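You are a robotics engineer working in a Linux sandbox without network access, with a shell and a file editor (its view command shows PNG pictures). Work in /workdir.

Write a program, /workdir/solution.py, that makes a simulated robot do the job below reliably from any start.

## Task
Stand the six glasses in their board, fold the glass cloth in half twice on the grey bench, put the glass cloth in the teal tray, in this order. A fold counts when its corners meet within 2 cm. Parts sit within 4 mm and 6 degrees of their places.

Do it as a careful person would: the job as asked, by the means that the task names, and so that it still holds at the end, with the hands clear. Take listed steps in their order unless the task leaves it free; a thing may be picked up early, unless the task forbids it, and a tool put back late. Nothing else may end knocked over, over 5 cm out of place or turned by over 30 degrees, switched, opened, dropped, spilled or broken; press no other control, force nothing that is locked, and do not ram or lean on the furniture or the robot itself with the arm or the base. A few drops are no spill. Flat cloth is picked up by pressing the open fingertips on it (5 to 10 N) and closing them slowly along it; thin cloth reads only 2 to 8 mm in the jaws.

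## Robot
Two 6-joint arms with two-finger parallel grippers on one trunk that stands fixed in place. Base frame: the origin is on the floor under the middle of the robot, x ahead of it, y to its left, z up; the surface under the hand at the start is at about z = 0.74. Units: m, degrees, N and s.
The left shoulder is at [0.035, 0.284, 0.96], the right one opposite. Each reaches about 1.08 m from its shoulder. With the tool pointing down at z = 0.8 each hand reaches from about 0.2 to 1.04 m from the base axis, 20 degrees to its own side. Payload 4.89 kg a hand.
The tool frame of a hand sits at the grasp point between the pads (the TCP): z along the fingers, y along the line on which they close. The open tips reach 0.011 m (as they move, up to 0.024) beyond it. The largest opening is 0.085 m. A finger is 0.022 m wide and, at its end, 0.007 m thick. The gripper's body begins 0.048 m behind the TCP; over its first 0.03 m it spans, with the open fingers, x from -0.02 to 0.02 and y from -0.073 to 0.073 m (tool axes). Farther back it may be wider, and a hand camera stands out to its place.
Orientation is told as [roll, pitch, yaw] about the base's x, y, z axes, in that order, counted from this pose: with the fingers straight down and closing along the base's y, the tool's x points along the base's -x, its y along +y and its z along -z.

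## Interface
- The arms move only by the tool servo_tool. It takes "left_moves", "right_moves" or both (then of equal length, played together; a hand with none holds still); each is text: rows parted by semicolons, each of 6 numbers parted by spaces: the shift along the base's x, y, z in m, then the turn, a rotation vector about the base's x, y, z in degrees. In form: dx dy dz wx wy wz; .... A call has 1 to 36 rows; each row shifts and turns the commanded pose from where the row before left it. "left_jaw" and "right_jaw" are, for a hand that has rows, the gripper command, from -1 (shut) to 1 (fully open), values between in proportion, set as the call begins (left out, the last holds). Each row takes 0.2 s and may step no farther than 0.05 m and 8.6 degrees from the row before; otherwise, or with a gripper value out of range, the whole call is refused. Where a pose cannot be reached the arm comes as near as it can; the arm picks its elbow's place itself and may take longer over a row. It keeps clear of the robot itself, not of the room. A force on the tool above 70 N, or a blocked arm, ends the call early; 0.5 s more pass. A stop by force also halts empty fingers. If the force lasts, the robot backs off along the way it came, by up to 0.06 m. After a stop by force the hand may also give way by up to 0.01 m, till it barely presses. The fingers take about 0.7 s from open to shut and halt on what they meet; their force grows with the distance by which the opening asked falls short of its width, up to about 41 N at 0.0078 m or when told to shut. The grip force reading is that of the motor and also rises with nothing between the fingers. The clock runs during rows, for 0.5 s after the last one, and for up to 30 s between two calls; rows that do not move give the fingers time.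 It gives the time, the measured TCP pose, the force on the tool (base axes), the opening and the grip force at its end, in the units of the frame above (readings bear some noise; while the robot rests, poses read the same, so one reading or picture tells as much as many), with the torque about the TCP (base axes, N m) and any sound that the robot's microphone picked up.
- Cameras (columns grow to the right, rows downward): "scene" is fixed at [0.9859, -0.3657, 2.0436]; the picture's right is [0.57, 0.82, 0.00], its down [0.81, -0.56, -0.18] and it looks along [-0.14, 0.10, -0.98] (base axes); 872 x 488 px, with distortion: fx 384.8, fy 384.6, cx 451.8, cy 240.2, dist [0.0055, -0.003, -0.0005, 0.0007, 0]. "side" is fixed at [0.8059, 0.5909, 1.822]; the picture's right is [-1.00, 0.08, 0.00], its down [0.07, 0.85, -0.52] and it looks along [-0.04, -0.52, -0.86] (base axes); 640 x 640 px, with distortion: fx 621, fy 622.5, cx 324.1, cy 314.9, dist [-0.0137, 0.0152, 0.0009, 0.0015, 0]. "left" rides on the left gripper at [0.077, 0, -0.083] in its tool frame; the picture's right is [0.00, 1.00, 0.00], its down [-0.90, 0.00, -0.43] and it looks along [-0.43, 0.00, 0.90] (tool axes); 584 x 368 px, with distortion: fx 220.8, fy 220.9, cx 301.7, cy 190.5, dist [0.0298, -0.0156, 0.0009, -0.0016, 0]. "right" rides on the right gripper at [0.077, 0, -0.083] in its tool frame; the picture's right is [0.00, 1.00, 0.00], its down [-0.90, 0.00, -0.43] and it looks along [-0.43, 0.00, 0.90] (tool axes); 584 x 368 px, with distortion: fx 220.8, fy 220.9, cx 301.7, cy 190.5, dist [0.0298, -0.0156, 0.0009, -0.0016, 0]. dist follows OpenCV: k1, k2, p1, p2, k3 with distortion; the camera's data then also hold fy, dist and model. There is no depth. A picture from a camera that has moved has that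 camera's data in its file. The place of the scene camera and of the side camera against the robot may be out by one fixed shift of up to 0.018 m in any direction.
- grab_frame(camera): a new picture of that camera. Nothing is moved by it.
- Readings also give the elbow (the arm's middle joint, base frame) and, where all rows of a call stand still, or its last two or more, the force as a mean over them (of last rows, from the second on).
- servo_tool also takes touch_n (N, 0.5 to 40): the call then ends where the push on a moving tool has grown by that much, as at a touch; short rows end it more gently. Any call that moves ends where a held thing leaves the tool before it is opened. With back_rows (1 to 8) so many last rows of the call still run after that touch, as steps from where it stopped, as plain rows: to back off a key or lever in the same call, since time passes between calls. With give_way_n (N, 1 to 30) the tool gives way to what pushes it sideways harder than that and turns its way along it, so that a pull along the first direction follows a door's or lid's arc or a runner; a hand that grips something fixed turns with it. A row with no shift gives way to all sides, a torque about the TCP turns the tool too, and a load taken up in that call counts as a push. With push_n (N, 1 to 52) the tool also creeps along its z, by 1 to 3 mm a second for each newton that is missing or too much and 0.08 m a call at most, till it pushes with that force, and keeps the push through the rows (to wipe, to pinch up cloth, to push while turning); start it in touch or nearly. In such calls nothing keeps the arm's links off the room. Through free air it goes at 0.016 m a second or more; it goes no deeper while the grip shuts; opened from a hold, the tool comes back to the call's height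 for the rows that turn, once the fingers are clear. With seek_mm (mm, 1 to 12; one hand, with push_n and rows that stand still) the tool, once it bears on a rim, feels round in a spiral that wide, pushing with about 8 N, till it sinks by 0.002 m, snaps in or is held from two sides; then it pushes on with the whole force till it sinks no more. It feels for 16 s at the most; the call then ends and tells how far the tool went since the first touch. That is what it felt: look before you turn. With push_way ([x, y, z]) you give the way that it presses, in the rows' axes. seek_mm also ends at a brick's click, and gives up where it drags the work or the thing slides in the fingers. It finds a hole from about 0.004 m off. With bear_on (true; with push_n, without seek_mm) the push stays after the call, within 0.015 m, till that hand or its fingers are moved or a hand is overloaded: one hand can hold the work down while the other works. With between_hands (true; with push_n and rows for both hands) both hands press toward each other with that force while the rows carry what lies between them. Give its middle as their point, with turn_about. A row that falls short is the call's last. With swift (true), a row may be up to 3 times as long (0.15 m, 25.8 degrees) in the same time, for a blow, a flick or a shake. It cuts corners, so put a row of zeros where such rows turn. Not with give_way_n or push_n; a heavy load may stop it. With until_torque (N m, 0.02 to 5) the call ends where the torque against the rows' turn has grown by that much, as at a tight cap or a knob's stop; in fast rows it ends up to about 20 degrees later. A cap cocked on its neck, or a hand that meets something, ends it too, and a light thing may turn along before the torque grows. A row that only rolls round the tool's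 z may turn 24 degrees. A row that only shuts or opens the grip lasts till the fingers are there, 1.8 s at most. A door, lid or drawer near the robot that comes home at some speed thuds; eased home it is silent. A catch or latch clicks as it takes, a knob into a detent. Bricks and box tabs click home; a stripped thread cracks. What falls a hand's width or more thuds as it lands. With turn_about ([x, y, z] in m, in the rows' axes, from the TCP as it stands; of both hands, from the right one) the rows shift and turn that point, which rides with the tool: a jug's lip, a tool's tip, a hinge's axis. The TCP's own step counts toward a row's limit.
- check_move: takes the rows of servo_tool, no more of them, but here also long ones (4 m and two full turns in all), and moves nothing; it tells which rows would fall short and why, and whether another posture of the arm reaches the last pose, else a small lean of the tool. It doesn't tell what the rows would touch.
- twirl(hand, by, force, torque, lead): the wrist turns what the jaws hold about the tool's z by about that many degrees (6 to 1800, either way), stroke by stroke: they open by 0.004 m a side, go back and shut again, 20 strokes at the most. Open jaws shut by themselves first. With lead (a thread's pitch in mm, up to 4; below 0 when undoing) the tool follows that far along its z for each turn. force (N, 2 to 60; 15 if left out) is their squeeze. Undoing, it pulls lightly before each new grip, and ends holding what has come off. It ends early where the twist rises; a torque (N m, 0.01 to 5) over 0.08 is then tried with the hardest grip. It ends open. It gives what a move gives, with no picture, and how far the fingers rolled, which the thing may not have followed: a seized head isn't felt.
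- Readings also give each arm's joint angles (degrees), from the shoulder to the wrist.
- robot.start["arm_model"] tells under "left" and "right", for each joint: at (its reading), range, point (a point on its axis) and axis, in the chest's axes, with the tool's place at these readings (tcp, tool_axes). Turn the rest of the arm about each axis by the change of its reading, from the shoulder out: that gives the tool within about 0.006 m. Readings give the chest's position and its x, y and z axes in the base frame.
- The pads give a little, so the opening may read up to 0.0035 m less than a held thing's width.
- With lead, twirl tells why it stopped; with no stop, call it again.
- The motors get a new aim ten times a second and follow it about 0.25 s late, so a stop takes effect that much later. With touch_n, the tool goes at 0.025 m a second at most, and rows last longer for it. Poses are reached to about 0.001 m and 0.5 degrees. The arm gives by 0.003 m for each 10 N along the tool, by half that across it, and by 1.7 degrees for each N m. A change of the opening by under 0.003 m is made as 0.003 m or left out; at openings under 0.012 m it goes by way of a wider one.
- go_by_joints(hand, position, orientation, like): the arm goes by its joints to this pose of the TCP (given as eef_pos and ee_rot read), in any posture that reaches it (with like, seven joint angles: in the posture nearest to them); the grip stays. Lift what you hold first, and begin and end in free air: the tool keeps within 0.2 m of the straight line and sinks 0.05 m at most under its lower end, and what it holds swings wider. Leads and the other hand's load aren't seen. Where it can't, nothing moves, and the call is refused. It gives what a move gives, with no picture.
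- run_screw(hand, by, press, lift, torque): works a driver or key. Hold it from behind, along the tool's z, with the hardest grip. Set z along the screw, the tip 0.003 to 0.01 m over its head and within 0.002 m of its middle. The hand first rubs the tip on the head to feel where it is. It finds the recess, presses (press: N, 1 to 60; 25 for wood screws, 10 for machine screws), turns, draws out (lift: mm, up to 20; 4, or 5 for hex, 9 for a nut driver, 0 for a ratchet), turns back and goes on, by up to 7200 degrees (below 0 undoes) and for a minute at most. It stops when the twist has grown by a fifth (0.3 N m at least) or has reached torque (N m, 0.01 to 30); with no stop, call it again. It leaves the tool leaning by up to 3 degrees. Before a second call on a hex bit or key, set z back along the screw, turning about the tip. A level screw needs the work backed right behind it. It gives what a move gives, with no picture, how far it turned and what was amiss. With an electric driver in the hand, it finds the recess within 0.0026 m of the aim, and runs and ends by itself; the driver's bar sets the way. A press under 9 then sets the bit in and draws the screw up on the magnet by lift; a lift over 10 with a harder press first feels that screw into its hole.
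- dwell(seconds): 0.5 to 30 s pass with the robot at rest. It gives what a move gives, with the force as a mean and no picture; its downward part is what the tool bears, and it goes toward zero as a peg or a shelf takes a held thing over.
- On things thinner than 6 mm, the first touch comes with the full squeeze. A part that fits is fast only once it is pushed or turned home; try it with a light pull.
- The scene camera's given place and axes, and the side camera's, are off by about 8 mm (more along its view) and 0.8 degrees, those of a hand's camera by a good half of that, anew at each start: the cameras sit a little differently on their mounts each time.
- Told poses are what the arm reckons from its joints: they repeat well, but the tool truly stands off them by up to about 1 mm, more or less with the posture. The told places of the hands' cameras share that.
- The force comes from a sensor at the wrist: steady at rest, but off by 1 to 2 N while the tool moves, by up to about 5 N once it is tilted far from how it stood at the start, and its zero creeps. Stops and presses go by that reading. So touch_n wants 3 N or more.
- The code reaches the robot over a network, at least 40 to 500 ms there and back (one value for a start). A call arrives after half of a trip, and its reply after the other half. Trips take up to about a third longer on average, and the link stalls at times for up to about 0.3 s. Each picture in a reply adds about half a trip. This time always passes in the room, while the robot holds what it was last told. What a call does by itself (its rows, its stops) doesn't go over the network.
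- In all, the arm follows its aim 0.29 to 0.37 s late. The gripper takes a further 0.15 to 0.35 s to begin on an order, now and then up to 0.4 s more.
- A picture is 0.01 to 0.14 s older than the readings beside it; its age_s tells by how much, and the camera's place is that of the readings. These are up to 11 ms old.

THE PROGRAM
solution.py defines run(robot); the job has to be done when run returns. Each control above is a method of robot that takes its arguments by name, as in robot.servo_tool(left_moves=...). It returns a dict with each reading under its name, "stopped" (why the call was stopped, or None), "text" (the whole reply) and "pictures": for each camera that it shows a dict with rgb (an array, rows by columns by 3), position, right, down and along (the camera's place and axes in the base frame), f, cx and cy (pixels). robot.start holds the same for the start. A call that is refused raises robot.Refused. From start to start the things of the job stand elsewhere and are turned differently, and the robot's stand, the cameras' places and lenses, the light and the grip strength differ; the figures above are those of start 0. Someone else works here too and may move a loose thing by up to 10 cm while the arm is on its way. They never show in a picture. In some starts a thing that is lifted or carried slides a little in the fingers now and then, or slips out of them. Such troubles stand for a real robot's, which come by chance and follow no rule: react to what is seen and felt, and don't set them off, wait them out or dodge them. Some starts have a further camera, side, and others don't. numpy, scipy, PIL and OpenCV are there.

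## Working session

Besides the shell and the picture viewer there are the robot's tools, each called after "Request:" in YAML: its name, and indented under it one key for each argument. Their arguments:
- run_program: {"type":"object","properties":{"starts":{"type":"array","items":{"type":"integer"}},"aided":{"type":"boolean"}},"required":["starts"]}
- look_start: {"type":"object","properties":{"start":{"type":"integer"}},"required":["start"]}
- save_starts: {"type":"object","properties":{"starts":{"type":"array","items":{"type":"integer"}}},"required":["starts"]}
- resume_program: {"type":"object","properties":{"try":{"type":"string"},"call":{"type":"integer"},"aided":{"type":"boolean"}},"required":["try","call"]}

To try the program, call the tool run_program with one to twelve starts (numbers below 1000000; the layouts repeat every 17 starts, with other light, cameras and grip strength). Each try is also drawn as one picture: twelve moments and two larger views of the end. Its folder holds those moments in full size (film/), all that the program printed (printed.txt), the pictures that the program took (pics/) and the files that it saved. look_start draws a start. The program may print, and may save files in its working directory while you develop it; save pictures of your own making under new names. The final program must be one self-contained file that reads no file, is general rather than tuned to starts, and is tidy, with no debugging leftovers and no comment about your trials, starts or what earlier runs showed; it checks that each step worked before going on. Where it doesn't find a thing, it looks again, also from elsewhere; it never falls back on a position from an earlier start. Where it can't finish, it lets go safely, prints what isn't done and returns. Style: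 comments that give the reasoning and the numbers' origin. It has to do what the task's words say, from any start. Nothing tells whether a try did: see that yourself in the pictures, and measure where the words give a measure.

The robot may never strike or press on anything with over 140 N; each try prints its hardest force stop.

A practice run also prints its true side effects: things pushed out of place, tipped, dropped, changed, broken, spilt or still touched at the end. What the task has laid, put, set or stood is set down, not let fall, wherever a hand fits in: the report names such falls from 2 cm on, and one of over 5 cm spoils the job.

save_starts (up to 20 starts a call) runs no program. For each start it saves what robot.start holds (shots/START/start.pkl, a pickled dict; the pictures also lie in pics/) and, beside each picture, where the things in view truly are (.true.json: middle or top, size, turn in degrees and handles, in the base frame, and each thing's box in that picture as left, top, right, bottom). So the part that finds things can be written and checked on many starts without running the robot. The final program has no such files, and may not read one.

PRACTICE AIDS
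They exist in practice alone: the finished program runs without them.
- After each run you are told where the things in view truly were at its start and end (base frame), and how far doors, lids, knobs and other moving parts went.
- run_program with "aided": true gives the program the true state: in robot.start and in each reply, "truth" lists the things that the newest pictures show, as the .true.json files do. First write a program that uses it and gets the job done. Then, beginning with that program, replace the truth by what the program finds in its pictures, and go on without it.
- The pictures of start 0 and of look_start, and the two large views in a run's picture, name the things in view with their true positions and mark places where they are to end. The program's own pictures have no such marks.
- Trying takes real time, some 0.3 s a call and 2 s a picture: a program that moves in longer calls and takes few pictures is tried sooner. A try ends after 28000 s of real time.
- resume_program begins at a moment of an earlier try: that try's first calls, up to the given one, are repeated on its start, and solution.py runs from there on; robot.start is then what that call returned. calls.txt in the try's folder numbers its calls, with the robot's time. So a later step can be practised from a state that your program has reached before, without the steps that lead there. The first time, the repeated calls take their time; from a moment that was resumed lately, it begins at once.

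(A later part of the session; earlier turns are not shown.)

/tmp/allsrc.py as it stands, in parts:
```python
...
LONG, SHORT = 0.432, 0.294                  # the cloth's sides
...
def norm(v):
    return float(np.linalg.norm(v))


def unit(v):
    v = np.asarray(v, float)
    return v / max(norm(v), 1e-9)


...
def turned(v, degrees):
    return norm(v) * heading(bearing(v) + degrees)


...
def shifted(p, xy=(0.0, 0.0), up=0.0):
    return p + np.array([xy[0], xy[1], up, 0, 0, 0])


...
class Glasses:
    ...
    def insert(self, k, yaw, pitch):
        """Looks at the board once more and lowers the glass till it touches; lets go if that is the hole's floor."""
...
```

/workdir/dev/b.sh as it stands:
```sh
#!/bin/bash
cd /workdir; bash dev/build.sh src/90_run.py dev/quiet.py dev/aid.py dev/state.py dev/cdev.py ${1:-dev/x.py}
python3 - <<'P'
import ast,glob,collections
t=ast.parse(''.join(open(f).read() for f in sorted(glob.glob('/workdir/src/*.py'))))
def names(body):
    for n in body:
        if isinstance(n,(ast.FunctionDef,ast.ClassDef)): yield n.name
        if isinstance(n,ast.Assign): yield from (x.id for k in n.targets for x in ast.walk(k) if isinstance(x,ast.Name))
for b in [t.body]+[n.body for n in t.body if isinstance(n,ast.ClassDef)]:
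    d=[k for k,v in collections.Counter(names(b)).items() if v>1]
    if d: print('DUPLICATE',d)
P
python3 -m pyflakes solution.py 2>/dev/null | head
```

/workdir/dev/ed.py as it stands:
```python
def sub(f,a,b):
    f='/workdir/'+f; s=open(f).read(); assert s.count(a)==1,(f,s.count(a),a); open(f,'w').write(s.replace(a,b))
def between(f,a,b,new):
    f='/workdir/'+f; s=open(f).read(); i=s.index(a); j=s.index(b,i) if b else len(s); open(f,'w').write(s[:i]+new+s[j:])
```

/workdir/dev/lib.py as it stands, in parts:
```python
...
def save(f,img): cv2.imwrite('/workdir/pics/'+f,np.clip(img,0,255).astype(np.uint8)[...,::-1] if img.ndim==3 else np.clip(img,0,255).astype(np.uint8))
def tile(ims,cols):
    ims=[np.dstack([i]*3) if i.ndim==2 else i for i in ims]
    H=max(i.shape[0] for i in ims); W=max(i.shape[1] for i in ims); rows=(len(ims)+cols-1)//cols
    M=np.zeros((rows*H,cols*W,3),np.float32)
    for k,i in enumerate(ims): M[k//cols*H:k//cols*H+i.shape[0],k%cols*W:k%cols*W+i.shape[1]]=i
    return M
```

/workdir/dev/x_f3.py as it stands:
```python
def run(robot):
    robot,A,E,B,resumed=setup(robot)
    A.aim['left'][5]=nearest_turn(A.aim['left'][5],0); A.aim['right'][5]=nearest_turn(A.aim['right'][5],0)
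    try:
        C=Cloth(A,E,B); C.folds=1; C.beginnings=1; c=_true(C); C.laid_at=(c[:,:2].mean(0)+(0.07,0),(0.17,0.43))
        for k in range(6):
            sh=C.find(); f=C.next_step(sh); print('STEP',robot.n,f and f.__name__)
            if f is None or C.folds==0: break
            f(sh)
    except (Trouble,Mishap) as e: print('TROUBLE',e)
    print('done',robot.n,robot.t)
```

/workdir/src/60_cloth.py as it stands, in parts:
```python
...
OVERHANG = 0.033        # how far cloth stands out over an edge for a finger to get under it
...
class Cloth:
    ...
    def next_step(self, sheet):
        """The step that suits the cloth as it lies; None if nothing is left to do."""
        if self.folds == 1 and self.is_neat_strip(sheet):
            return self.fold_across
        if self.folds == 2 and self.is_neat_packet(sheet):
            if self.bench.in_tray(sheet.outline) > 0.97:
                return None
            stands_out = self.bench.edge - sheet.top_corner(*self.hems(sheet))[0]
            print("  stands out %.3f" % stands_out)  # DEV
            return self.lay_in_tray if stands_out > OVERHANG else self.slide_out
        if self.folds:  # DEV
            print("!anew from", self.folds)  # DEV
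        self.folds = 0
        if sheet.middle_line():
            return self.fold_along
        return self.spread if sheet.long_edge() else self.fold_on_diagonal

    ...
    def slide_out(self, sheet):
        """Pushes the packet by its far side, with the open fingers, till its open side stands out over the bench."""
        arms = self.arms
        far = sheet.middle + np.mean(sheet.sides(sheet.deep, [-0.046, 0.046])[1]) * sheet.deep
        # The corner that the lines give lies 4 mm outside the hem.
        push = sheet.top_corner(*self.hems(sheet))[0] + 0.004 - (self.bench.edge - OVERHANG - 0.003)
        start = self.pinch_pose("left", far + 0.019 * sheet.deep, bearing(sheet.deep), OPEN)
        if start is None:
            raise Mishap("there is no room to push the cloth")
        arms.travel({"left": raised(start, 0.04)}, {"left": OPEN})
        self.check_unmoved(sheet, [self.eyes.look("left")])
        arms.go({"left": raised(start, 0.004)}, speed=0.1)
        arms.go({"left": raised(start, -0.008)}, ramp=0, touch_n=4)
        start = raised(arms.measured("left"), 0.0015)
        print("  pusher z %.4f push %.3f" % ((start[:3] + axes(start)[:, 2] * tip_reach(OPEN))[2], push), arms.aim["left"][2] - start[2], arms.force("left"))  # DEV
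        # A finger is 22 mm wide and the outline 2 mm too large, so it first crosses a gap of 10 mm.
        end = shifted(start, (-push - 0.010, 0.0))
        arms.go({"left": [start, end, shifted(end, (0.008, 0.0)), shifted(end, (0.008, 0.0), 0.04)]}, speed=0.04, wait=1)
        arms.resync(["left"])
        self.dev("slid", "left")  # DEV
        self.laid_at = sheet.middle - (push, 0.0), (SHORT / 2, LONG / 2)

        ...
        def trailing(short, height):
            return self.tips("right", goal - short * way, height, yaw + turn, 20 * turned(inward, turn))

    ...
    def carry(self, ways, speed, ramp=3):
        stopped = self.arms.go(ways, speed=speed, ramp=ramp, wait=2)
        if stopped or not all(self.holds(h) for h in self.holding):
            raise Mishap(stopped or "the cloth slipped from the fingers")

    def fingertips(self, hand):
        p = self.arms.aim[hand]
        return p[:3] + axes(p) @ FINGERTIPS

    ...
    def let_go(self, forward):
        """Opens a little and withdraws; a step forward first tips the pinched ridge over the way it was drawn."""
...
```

Request:
resume_program:
  try: "064_start88"
  call: 242
  aided: true

```text
start 88: the program ran to its end; ended at 611 s after 73 calls; force stops 0; side effects: none; picture: runs/066_start88/film.png
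truly, at the start (base frame, m): tasting board middle [0.916, 0.388, 0.75], turned 165.0 degrees; tasting glass middle [0.629, 0.261, 0.77], turned -47.0 degrees; tasting glass middle [0.908, 0.244, 0.77], turned 74.0 degrees; tasting glass middle [0.832, 0.11, 0.77], turned -156.0 degrees; tasting glass middle [0.706, 0.118, 0.77], turned -37.0 degrees; tasting glass middle [0.707, 0.328, 0.77], turned 107.0 degrees; tasting glass middle [0.69, 0.443, 0.77], turned 165.0 degrees; glass cloth middle [0.832, -0.083, 0.76], its own corners [[0.799, 0.018, 0.756], [0.896, -0.015, 0.742], [0.862, -0.078, 0.783], [0.759, -0.196, 0.742]], 27% lying open; grey bench top [0.88, -0.05, 0.74], turned -90.0 degrees; linen tray top [0.854, -0.368, 0.744], turned -69.0 degrees; teal tray middle [0.854, -0.368, 0.752], turned -69.0 degrees
truly, at the end (base frame, m): tasting board middle [0.916, 0.388, 0.75], turned 165.0 degrees; tasting glass middle [0.863, 0.436, 0.776], turned -47.0 degrees; tasting glass middle [0.986, 0.404, 0.776], turned 74.0 degrees; tasting glass middle [0.909, 0.358, 0.776], turned -156.0 degrees; tasting glass middle [0.847, 0.373, 0.776], turned -37.0 degrees; tasting glass middle [0.97, 0.341, 0.776], turned 107.0 degrees; tasting glass middle [0.924, 0.419, 0.776], turned 165.0 degrees; glass cloth middle [0.875, -0.388, 0.751], its own corners [[0.967, -0.358, 0.745], [0.983, -0.379, 0.746], [0.99, -0.388, 0.771], [0.976, -0.396, 0.768]], 24% lying open; grey bench top [0.88, -0.05, 0.74], turned -90.0 degrees; linen tray top [0.854, -0.368, 0.744], turned -69.0 degrees; teal tray middle [0.854, -0.368, 0.752], turned -69.0 degrees
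done 73 610.8
```

```bash
cd /workdir && sed -n 255,310p src/60_cloth.py; ls runs/066_start88 runs/066_start88/pics; cat runs/066_start88/log.txt | cut -c1-220
```

```text
    def lay_in_tray(self, sheet):
        """Takes the packet where its corners meet, so that they stay together, and trails it into the tray."""
        arms, bench = self.arms, self.bench
        end, side = self.hems(sheet)
        corner = sheet.top_corner(end, side)
        arms.park(["left"])
        bench.check_tray()
        inward = turned(-side, 35.0)
        spot = corner - 0.028 * end
        spot += (spot[0] - bench.edge + 0.014) * side
        self.take_faces("right", sheet, spot, inward)
        middle = corner - LONG / 4 * end - SHORT / 4 * side
        yaw, turn = arms.aim["right"][5], wrap(wrap(bench.tray[2], 180.0) - bearing(end))
        self.open_end = turned(end, turn)
        self.carry({"right": [self.tips("right", spot + 0.05 * inward, 0.1, yaw, 35 * inward),
                              self.tips("right", middle, 0.25, yaw, 20 * inward)]}, 0.12)
        self.dev("hung")  # DEV
        # It trails straight behind the hand. Swung back by more than 20 degrees, the hand would meet the rim.
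        goal = bench.tray[:2] + turned(spot - middle, turn)
        way = unit(goal - bench.tray[:2])

        def trailing(short, height):
            return self.tips("right", goal - short * way, height, yaw + turn, 20 * turned(inward, turn))

        run_up = (goal[0] - bench.edge + 0.04) / way[0]
        for height in (0.25, 0.045):
            self.carry({"right": trailing(run_up, height)}, 0.15)
        self.carry({"right": trailing(0.3, 0.045)}, 0.12, 2)  # DEV
        self.dev("on", "right")  # DEV
        self.carry({"right": trailing(0.15, 0.045)}, 0.12, 2)  # DEV
        self.dev("rim", "right")  # DEV
        self.carry({"right": [trailing(0.08, 0.045), trailing(0.0, TRAY_FLOOR - TOP + LOW + 0.006)]}, 0.12, 2)
        self.dev("laid", "right")  # DEV
        self.let_go(0.015 * way)
        self.laid_at = bench.tray[:2], (LONG / 2, SHORT / 2)

    # ------------------------------------------------------------ seeing

    def find(self):
        """Looks at the cloth from straight above where it was laid, or else wherever it is."""
        arms, bench = self.arms, self.bench
        for farther in (0.0, 0.04, 0.06, 0.08, 0.14):
            if self.laid_at is None:
                patch = largest_patch(bench.cloth_map(bench.overview(HANDS), bench.grid, TOP + 0.01)[0] > 0.5)
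                if patch.sum() * bench.grid.cell ** 2 < 0.004:
                    continue
                cells = bench.grid.xy[patch]
                self.laid_at = (cells.min(0) + cells.max(0)) / 2, np.ptp(cells, axis=0)
            (middle, size), self.laid_at = self.laid_at, None
            # Between the picture's top and the fingers a camera sees about as deep as it is high.
            distance, wide = max(0.28, size[0] + 0.08) + farther, size[1] > 0.3
            spots = [middle + (0.0, 0.16 * SIDE[h]) for h in HANDS] if wide else [middle]
            poses = {h: self.eyes.viewpoint(h, at(spot, TOP), distance, 0.0) for h, spot in zip(HANDS, spots)}
            if wide and not self.folds and all(p is not None for p in poses.values()):
                # Each hand looks at the end that it will take, so that the errors of its arm cancel.
                arms.travel(poses, {h: OPEN for h in HANDS})
runs/066_start88:
calls.txt
film
film.png
log.txt
looks.jsonl
pics
printed.txt
solution.py

runs/066_start88/pics:
284_right.json
284_right.png
285_scene.json
285_scene.png
286_scene.json
286_scene.png
289_left.json
289_left.png
291_left.json
291_left.png
294_left.json
294_left.png
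297_left.json
297_left.png
301_left.json
301_left.png
304_left.json
304_left.png
309_left.json
309_left.png
311_left.json
311_left.png
315_left.json
315_left.png
318_left.json
318_left.png
320_left.json
320_left.png
325_left.json
325_left.png
328_left.json
328_left.png
331_right.json
331_right.png
334_right.json
334_right.png
337_right.json
337_right.png
342_right.json
342_right.png
344_scene.json
344_scene.png
348_right.json
348_right.png
350_right.json
350_right.png
352_right.json
352_right.png
357_right.json
357_right.png
361_right.json
361_right.png
[7 t=495 real=16] found gaps [-1  4  3]@[0.547 0.136] [2 4 6]@[0.546 0.569] open 0.5 top 0.751 
  strip [0.5425 0.1405] [0.5425 0.5735] 0.433 overhang 0.034
  oversize [-1 -1 -3 -3 -4 -4 -4 -4 -4 -4 -4 -3 -1]
  stray 0.14 dark 0.04
STEP 7 fold_across
  moved? gone 0.0 come 15.3 cm2
[13 t=505 real=32] under gaps [-1  4  3]@[0.547 0.136] [1 1 1]@[0.548 0.569] open 0.5 top 0.752 
  faces 2.40 mm [0.6005 0.5324 0.7567]
[17 t=510 real=47] shut gaps [-1  4  3]@[0.547 0.136] [-2  4  8]@[0.556 0.563] open 0.49 top 0.779 
[19 t=517 real=73] over x[-1 -2  1  3] y[-9 -4 -2 15] z[-20 -17  13  25] 3D 51 2D 24 at [0.548 0.144 0.761] open 0.26 top 0.786 
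[24 t=526 real=93] found x[ 1 -1  1 -1] y[-4  1 -3  5] z[-5 -1  1  6] 3D 14 2D 9 at [0.546 0.14  0.746] open 0.26 top 0.756 
  packet [0.5481 0.14  ] beyond [0.002 0.001] off [ 0.0056 -0.0005]
  oversize [-3 -4 -4 -4 -6 -4 -4 -6 -6 -6 -6 -6 -6]
  stray 0.09 dark 0.05
  stands out -0.008
STEP 24 slide_out
  pusher z 0.7416 push 0.048 -0.0016799999999999038 [0.1 0.3 0.6]
[30 t=536 real=120] slid x[ 8 -3 -1 -3] y[-3  1 -3  6] z[-9  0  2  6] 3D 21 2D 14 at [0.514 0.135 0.736] open 0.26 top 0.755 
[33 t=539 real=126] found x[ 8 -3 -1 -3] y[-3  1 -3  6] z[-9  0  2  6] 3D 21 2D 14 at [0.514 0.135 0.736] open 0.26 top 0.755 
  packet [0.5087 0.1394] beyond [0. 0.] off None
  oversize [-6 -4 -6 -6 -6 -4 -4 -6 -6 -6 -7 -7 -8]
  stray 0.09 dark 0.05
  stands out 0.031
STEP 33 slide_out
  pusher z 0.7417 push 0.009 -0.0015899999999999803 [-0.3  0.7  0.3]
[39 t=548 real=149] slid x[12 -2 -2 -7] y[-5  1 -3  5] z[-6 -3  2  6] 3D 25 2D 21 at [0.511 0.14  0.723] open 0.25 top 0.755 
[42 t=551 real=154] found x[12 -2 -2 -7] y[-5  1 -3  5] z[-6 -3  2  6] 3D 25 2D 21 at [0.511 0.14  0.723] open 0.25 top 0.755 
  packet [0.5007 0.1414] beyond [0. 0.] off None
  oversize [-6 -6 -4 -6 -4 -6 -4 -4 -6 -7 -8 -6 -8]
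  stray 0.09 dark 0.04
  stands out 0.039
STEP 42 lay_in_tray
  tray [-0.0003 -0.0001 -0.037 ] 0.9937106918238994
  moved? gone 0.0 come 27.0 cm2
[51 t=569 real=193] under x[ 5  1  0 -6] y[-6  0 -4 10] z[-8 -7  2 12] 3D 28 2D 19 at [0.524 0.147 0.723] open 0.24 top 0.755 
  faces 4.10 mm [0.5388 0.1784 0.7567]
[55 t=574 real=219] shut x[  8   2   0 -10] y[-6 -3 -5 13] z[-13 -12  12  14] 3D 37 2D 25 at [0.54  0.154 0.754] open 0.24 top 0.778 
[57 t=579 real=248] hung x[ 9 -3  1 -7] y[-8 -6 -2 16] z[-18 -11  14  14] 3D 43 2D 29 at [0.578 0.226 0.992] open 0.11 top 1.019 
[61 t=591 real=305] on x[  1   6   4 -11] y[  9  -2   4 -11] z[-21 -13  15  17] 3D 45 2D 23 at [ 0.67  -0.322  0.785] open 0.2 top 0.814 
[63 t=594 real=324] rim x[-2  7  5 -9] y[ 14  -2   2 -13] z[-18 -13  16  17] 3D 45 2D 28 at [ 0.816 -0.346  0.784] open 0.21 top 0.814 
[65 t=598 real=343] laid x[  2   8   2 -13] y[ 13  -3   3 -12] z[-19 -14  17  15] 3D 45 2D 29 at [ 0.964 -0.373  0.764] open 0.23 top 0.794 
[70 t=608 real=366] partly x[-12   4  11  -3] y[ 22   1  -8 -16] z[-13 -12  13  10] 3D 46 2D 39 at [ 0.979 -0.38   0.758] open 0.24 top 0.783 
[73 t=611 real=371] found x[-12   4  11  -3] y[ 22   1  -8 -16] z[-13 -12  13  10] 3D 46 2D 39 at [ 0.979 -0.38   0.758] open 0.24 top 0.783 
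  packet [ 0.9991 -0.4003] beyond [0.002 0.   ] off None
  oversize [-1 -1 -3 -3 -4 -4 -3 -4 -5 -4 -4 -4 -4]
  stray 0.11 dark 0.10
STEP 73 None
done 73 610.8
```

View /workdir/runs/066_start88/film.png

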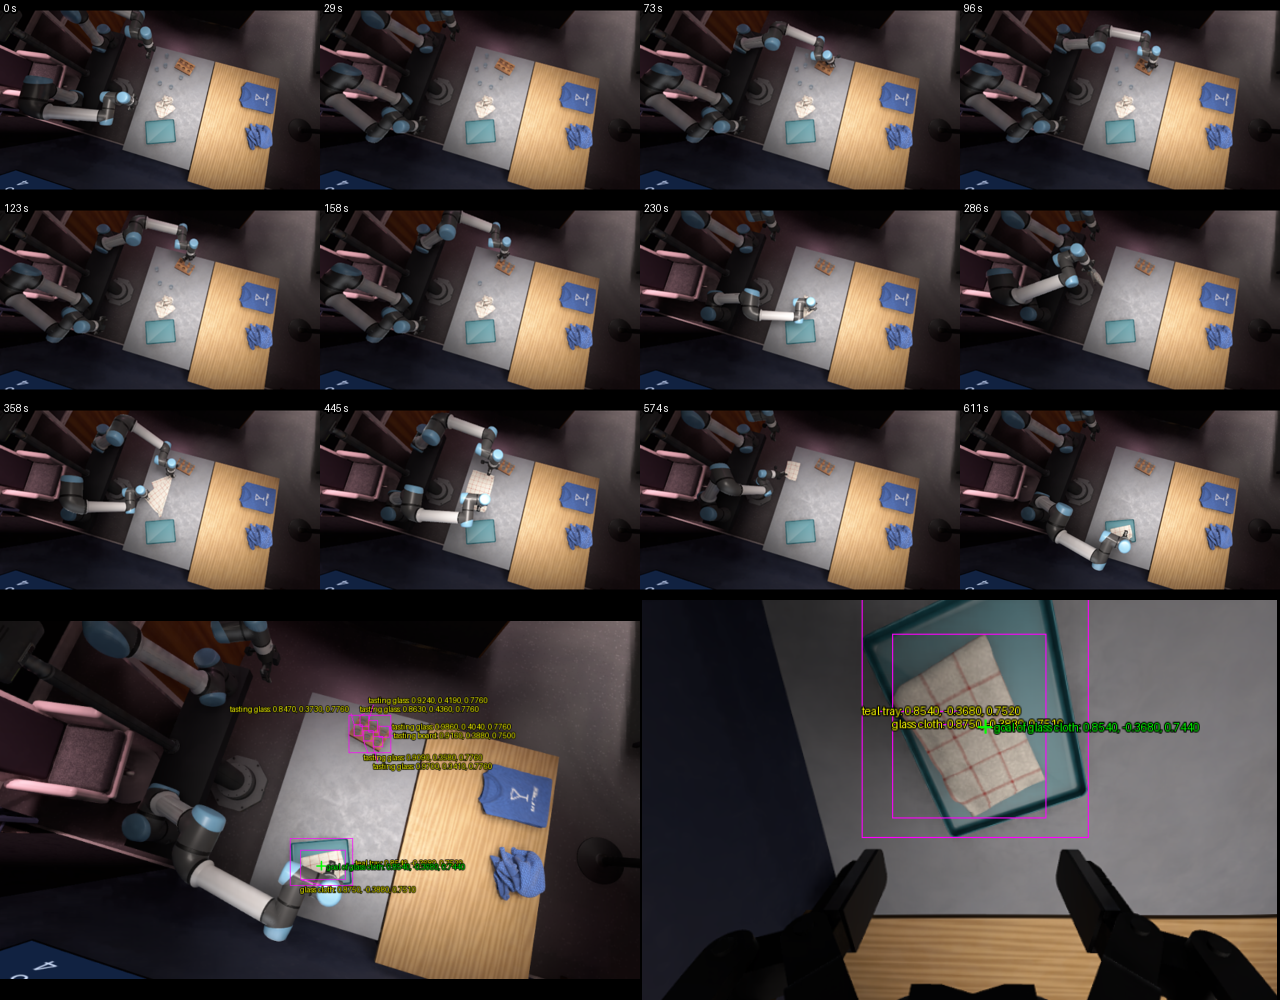

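```bash
cd /workdir && cat dev/pp.py | head -30; python3 dev/pp.py 066_start88 309 311 315 325 328 334 337 342 348 350 352 357
```

```text
"""pp.py run n n n ... : the hand pictures of these calls"""
import sys; sys.path.insert(0,'/workdir/dev')
from lib import *
run=sys.argv[1]; ns=[int(a) for a in sys.argv[2:]]
V=looks(run,only=ns); ims=[]
for v in V:
    im=np.ascontiguousarray(np.clip(255*(v.rgb/np.percentile(v.rgb,98))**0.8,0,255).astype(np.uint8)); cv2.putText(im,'%s %d %s'%(run[-2:],v.n,v.hand),(5,20),0,0.6,(255,255,0),2); ims.append(im); print(v.n,v.file[-14:],v.tool.round(3))
save('a.png',tile(ims,3 if len(ims)>4 else 2))Traceback (most recent call last):
  File "/workdir/dev/pp.py", line 8, in <module>
    save('a.png',tile(ims,3 if len(ims)>4 else 2))
                 ~~~~^^^^^^^^^^^^^^^^^^^^^^^^^^^^
  File "/workdir/dev/lib.py", line 36, in tile
    H=max(i.shape[0] for i in ims); W=max(i.shape[1] for i in ims); rows=(len(ims)+cols-1)//cols
ValueError: max() iterable argument is empty
```

View /workdir/pics/a.png

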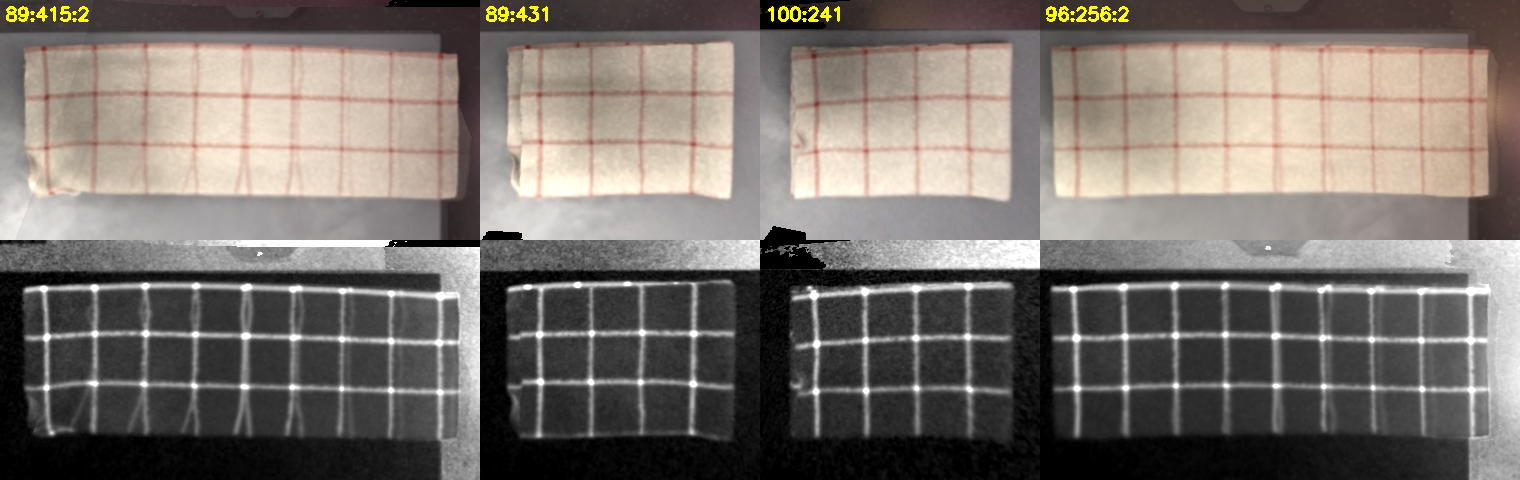

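```bash
cd /workdir && python3 dev/pp.py 066_start88 19 24 30 39 48 51 55 61 63 65 70 73
```

```text
24 s/309_left.png [  0.678   0.231   0.925 -10.      0.101  -0.009]
48 /334_right.png [  0.508   0.157   0.81   36.517  25.953 -54.882]
70 /357_right.png [ 0.899 -0.371  0.945 -5.6    0.3   -0.015]
73 /361_right.png [ 0.898 -0.392  1.029 -2.5    0.2   -0.004]
```

View /workdir/pics/a.png

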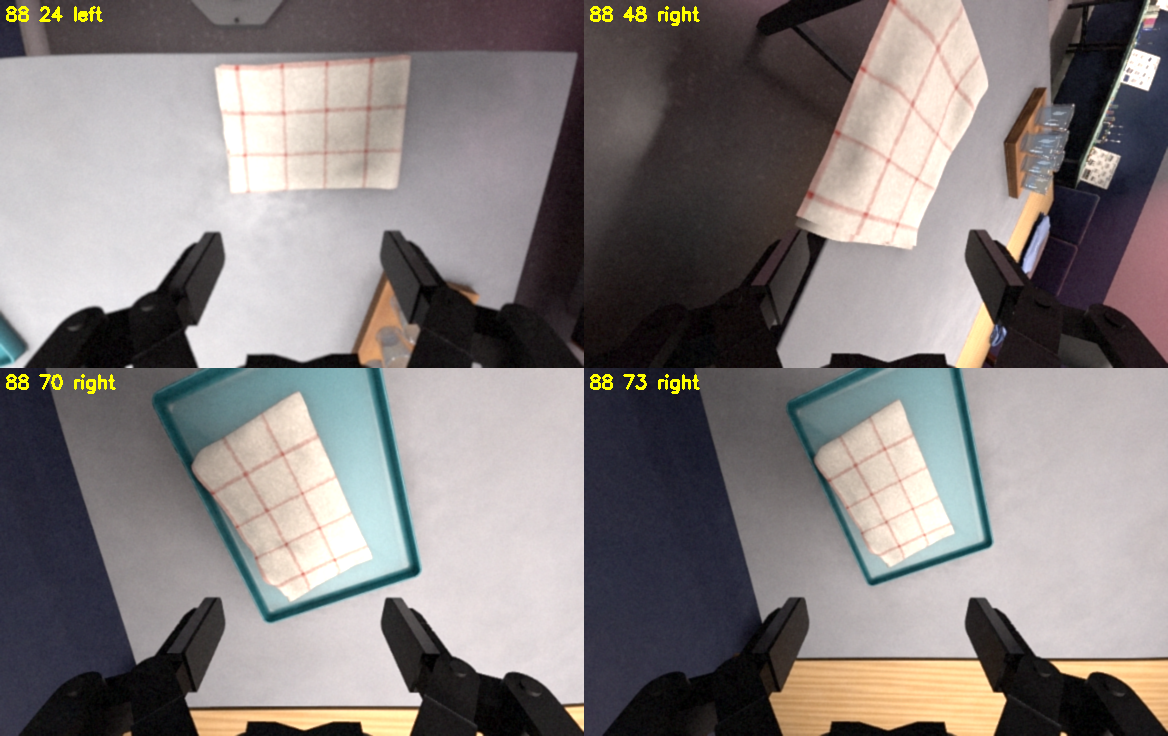

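```bash
cd /workdir && cat dev/last.py; python3 - <<'P'
import sys; sys.path.insert(0,'/workdir/dev')
import cv2,numpy as np
from lib import *
ims=[]
for n in ['301_left','304_left','315_left','325_left','337_right','342_right','348_right','350_right','352_right']:
    im=cv2.imread('/workdir/runs/066_start88/pics/%s.png'%n)[...,::-1].astype(float)
    im=np.ascontiguousarray(np.clip(255*(im/np.percentile(im,98))**0.8,0,255).astype(np.uint8)); cv2.putText(im,n,(5,20),0,0.6,(255,255,0),2); ims.append(im)
save('a.png',tile(ims,3))
P
```

```text
"""montage of the last hand pictures of the newest run"""
import cv2,numpy as np,glob,sys,os
d=sorted(glob.glob('/workdir/runs/*'))[-1] if len(sys.argv)<3 else glob.glob('/workdir/runs/'+sys.argv[2])[0]
F=[f for f in sorted(glob.glob(d+'/pics/*.png')) if 'scene' not in f and 'side' not in f]
n=sys.argv[1]; F=F[-int(n):] if n.isdigit() else [F[int(k)] for k in n.split(',')]
print([os.path.basename(f) for f in F])
ims=[cv2.resize(np.clip(255*(cv2.imread(f)[140:368,170:430]/255.)**0.6*1.15,0,255).astype(np.uint8),None,fx=2,fy=2,interpolation=cv2.INTER_CUBIC) for f in F]
c=min(len(ims),2 if len(ims)<=4 else 3); ims+=[ims[0]*0]*(-len(ims)%c)
cv2.imwrite('/workdir/pics/a.png',np.vstack([np.hstack(ims[i:i+c]) for i in range(0,len(ims),c)]))
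```

View /workdir/pics/a.png

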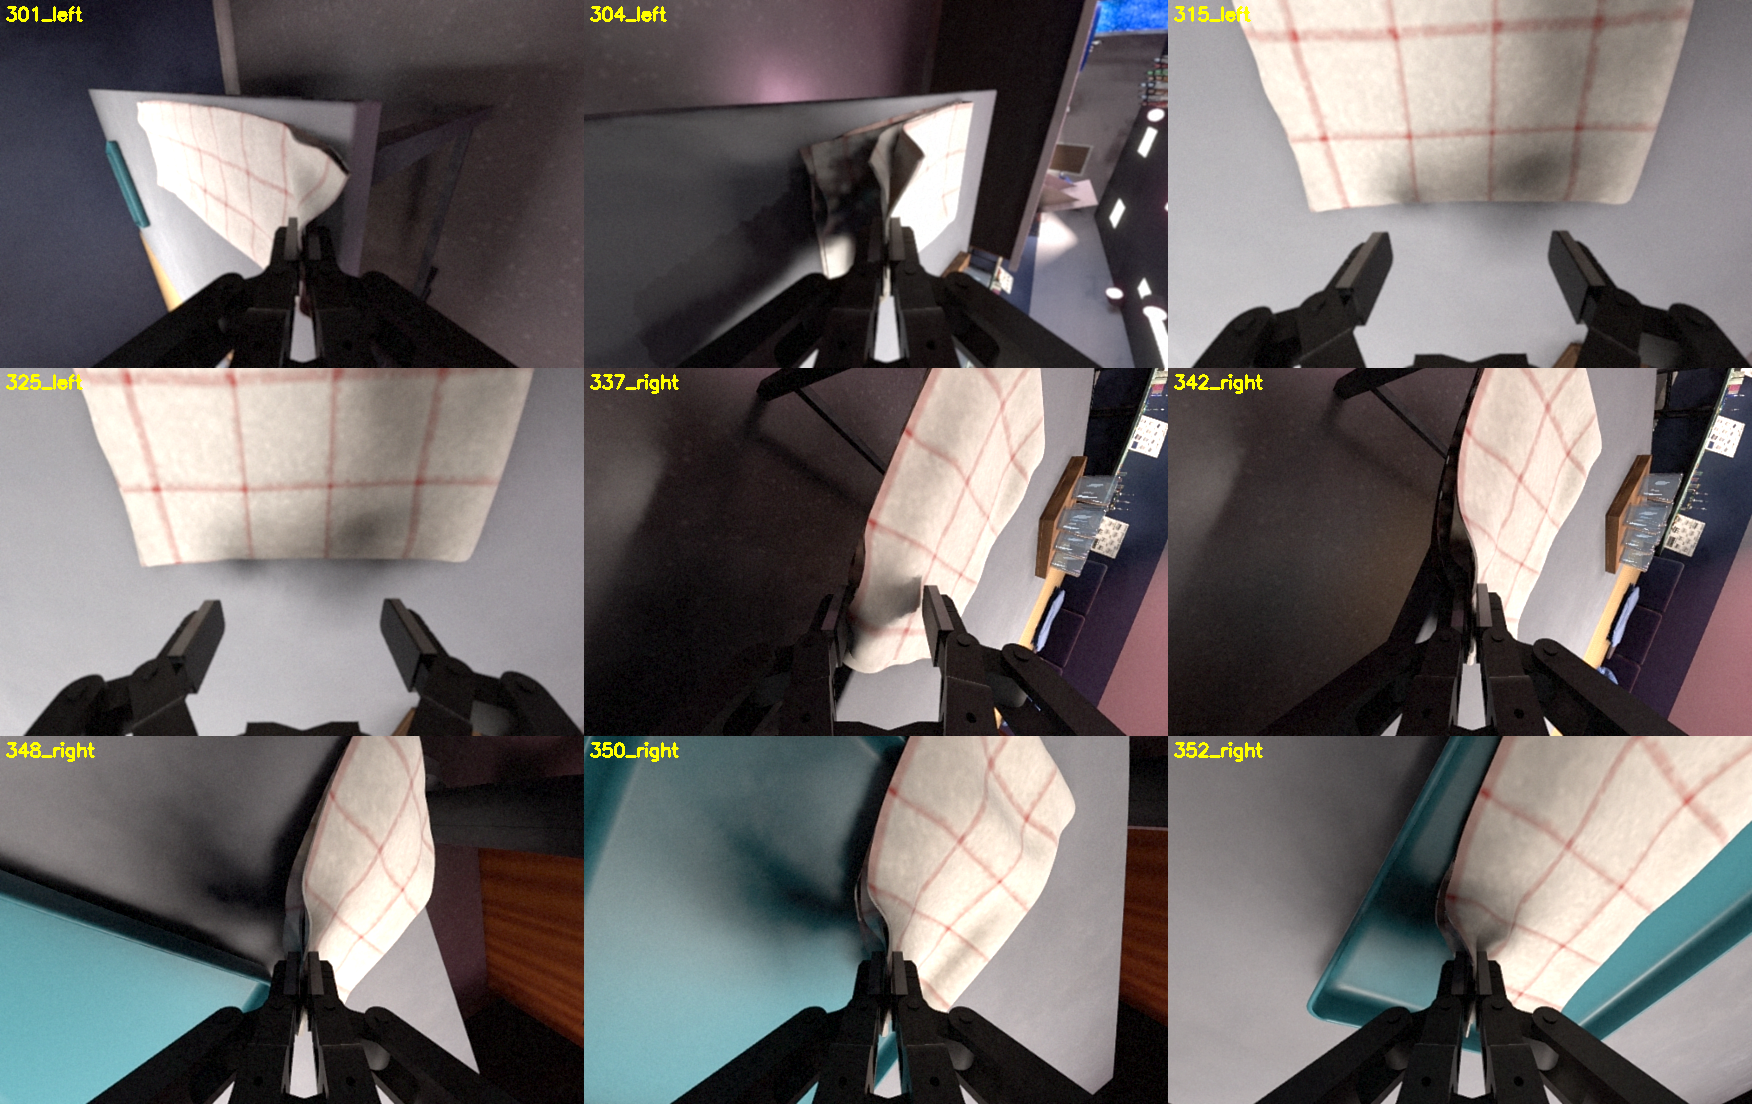

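```bash
cd /workdir && python3 - <<'P'
import sys; sys.path.insert(0,'dev')
from ed import *
f='src/60_cloth.py'
sub(f,'''            return self.lay_in_tray if stands_out > OVERHANG else self.slide_out''','''            return self.lay_in_tray if stands_out > OVERHANG - 0.004 else self.slide_out''')
sub(f,'''        # A finger is 22 mm wide and the outline 2 mm too large, so it first crosses a gap of 10 mm.
        end = shifted(start, (-push - 0.010, 0.0))''','''        # A finger is 22 mm wide, the outline 2 mm too large and the crease soft, so the first 13 mm move nothing.
        end = shifted(start, (-push - 0.013, 0.0))''')
sub(f,'''        middle = corner - LONG / 4 * end - SHORT / 4 * side
        yaw, turn''','''        middle = corner - LONG / 4 * end - SHORT / 4 * side
        ahead = self.fingertips("right")[:2] - middle
        yaw, turn''')
sub(f,'''        goal = bench.tray[:2] + turned(spot - middle, turn)
        way = unit(goal - bench.tray[:2])
''','''        way = unit(turned(ahead, turn))
        goal = bench.tray[:2] + (norm(ahead) - 0.022) * way
''')
sub(f,'''        self.carry({"right": trailing(0.3, 0.045)}, 0.12, 2)  # DEV
        self.dev("on", "right")  # DEV
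        self.carry({"right": trailing(0.15, 0.045)}, 0.12, 2)  # DEV
        self.dev("rim", "right")  # DEV
''','')
sub(f,'''        self.let_go(0.015 * way)
''','''        self.let_go(0.015 * way)
        self.dev("free", "right")  # DEV
''')
P
bash dev/b.sh dev/x_f3.py
```

```text
(no output)
```

Request:
resume_program:
  try: "064_start88"
  call: 242
  aided: true

```text
start 88: the program ran to its end; ended at 595 s after 61 calls; force stops 0; side effects: none; picture: runs/067_start88/film.png
truly, at the start (base frame, m): tasting board middle [0.916, 0.388, 0.75], turned 165.0 degrees; tasting glass middle [0.629, 0.261, 0.77], turned -47.0 degrees; tasting glass middle [0.908, 0.244, 0.77], turned 74.0 degrees; tasting glass middle [0.832, 0.11, 0.77], turned -156.0 degrees; tasting glass middle [0.706, 0.118, 0.77], turned -37.0 degrees; tasting glass middle [0.707, 0.328, 0.77], turned 107.0 degrees; tasting glass middle [0.69, 0.443, 0.77], turned 165.0 degrees; glass cloth middle [0.832, -0.083, 0.76], its own corners [[0.799, 0.018, 0.756], [0.896, -0.015, 0.742], [0.862, -0.078, 0.783], [0.759, -0.196, 0.742]], 27% lying open; grey bench top [0.88, -0.05, 0.74], turned -90.0 degrees; linen tray top [0.854, -0.368, 0.744], turned -69.0 degrees; teal tray middle [0.854, -0.368, 0.752], turned -69.0 degrees
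truly, at the end (base frame, m): tasting board middle [0.916, 0.388, 0.75], turned 165.0 degrees; tasting glass middle [0.863, 0.436, 0.776], turned -47.0 degrees; tasting glass middle [0.986, 0.404, 0.776], turned 74.0 degrees; tasting glass middle [0.909, 0.358, 0.776], turned -156.0 degrees; tasting glass middle [0.847, 0.373, 0.776], turned -37.0 degrees; tasting glass middle [0.97, 0.341, 0.776], turned 107.0 degrees; tasting glass middle [0.924, 0.419, 0.776], turned 165.0 degrees; glass cloth middle [0.841, -0.372, 0.752], its own corners [[0.919, -0.359, 0.745], [0.927, -0.374, 0.745], [0.958, -0.368, 0.757], [0.947, -0.383, 0.759]], 24% lying open; grey bench top [0.88, -0.05, 0.74], turned -90.0 degrees; linen tray top [0.854, -0.368, 0.744], turned -69.0 degrees; teal tray middle [0.854, -0.368, 0.752], turned -69.0 degrees
done 61 594.2
```

```bash
cd /workdir && d=$(ls -d runs/* | tail -1); cat $d/log.txt | cut -c1-200 | tail -42; python3 - <<'P'
import sys,glob; sys.path.insert(0,'/workdir/dev')
import cv2,numpy as np
from lib import *
d=sorted(glob.glob('/workdir/runs/*'))[-1]
ims=[]
for f in sorted(glob.glob(d+'/pics/*right.png'))[-6:]:
    im=cv2.imread(f)[...,::-1].astype(float)
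    im=np.ascontiguousarray(np.clip(255*(im/np.percentile(im,99))**0.8,0,255).astype(np.uint8)); cv2.putText(im,f[-13:-4],(5,20),0,0.6,(255,255,0),2); ims.append(im)
save('a.png',tile(ims,3))
P
```

```text
[7 t=495 real=17] found gaps [-1  4  3]@[0.547 0.136] [2 4 6]@[0.546 0.569] open 0.5 top 0.751 
  strip [0.5425 0.1405] [0.5425 0.5735] 0.433 overhang 0.034
  oversize [-1 -1 -3 -3 -4 -4 -4 -4 -4 -4 -3 -3 -1]
  stray 0.15 dark 0.04
STEP 7 fold_across
  moved? gone 0.0 come 15.8 cm2
[13 t=505 real=35] under gaps [-1  4  3]@[0.547 0.136] [1 2 1]@[0.548 0.568] open 0.5 top 0.752 
  faces 2.40 mm [0.6005 0.5324 0.7567]
[17 t=510 real=53] shut gaps [-1  4  3]@[0.547 0.136] [-2  5  8]@[0.553 0.562] open 0.49 top 0.779 
[19 t=517 real=81] over x[ 0 -1  1  1] y[-6 -1 -1  8] z[-16 -13  12  16] 3D 35 2D 14 at [0.547 0.141 0.757] open 0.26 top 0.777 
[24 t=526 real=101] found x[ 1 -1  1 -1] y[-4  1 -4  6] z[-5 -1  1  6] 3D 15 2D 10 at [0.546 0.14  0.746] open 0.26 top 0.755 
  packet [0.547  0.1416] beyond [0.003 0.   ] off [0.0045 0.0011]
  oversize [-3 -1 -1 -3 -4 -4 -4 -4 -6 -6 -6 -6 -7]
  stray 0.10 dark 0.05
  stands out -0.007
STEP 24 slide_out
  pusher z 0.7419 push 0.047 -0.0017099999999999893 [0.5 0.2 0.7]
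[30 t=536 real=119] slid x[ 14  -1  -4 -10] y[-4  1 -4  6] z[-6 -4  3  6] 3D 29 2D 26 at [0.513 0.141 0.72 ] open 0.24 top 0.756 
[33 t=539 real=123] found x[ 14  -1  -4 -10] y[-4  1 -4  6] z[-6 -4  3  6] 3D 29 2D 26 at [0.513 0.141 0.72 ] open 0.24 top 0.756 
  packet [0.4989 0.1434] beyond [0. 0.] off None
  oversize [-4 -4 -4 -4 -4 -6 -4 -6 -6 -6 -6 -6 -8]
  stray 0.10 dark 0.03
  stands out 0.041
STEP 33 lay_in_tray
  tray [ 0.0001 -0.0001 -0.0234] 0.9938650306748467
  moved? gone 0.0 come 22.0 cm2
[42 t=557 real=152] under x[ 4  1 -1 -6] y[-7 -1 -4 11] z[-7 -7  0 12] 3D 28 2D 21 at [0.525 0.149 0.72 ] open 0.24 top 0.756 
  faces 4.10 mm [0.5388 0.1803 0.7567]
[46 t=562 real=174] shut x[ 9  1  0 -8] y[-7 -3 -5 14] z[-14 -14  14  14] 3D 38 2D 26 at [0.538 0.154 0.755] open 0.24 top 0.779 
[48 t=566 real=204] hung x[ 8 -1  0 -7] y[-10  -5  -2  16] z[-19 -16  18  16] 3D 46 2D 30 at [0.576 0.227 0.991] open 0.1 top 1.021 
[52 t=581 real=315] laid x[-7  2 10 -5] y[ 4 -6  8 -5] z[-18 -18  19  16] 3D 41 2D 20 at [ 0.923 -0.366  0.763] open 0.22 top 0.794 
[55 t=586 real=344] free x[-19 -11  20   9] y[ 12  -3   3 -12] z[-6 -6  6  8] 3D 42 2D 40 at [ 0.938 -0.371  0.752] open 0.24 top 0.777 
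[58 t=591 real=350] partly x[-19 -11  20   9] y[ 12  -3   3 -12] z[-6 -6  6  8] 3D 42 2D 40 at [ 0.938 -0.371  0.752] open 0.24 top 0.777 
[61 t=594 real=354] found x[-19 -11  20   9] y[ 12  -3   3 -12] z[-6 -6  6  8] 3D 42 2D 40 at [ 0.938 -0.371  0.752] open 0.24 top 0.777 
  packet [ 0.9652 -0.3914] beyond [0.006 0.   ] off None
  oversize [ 2  1  1 -2 -4 -4 -3 -3 -4 -5 -4 -4 -5]
  stray 0.11 dark 0.10
STEP 61 None
done 61 594.2
```

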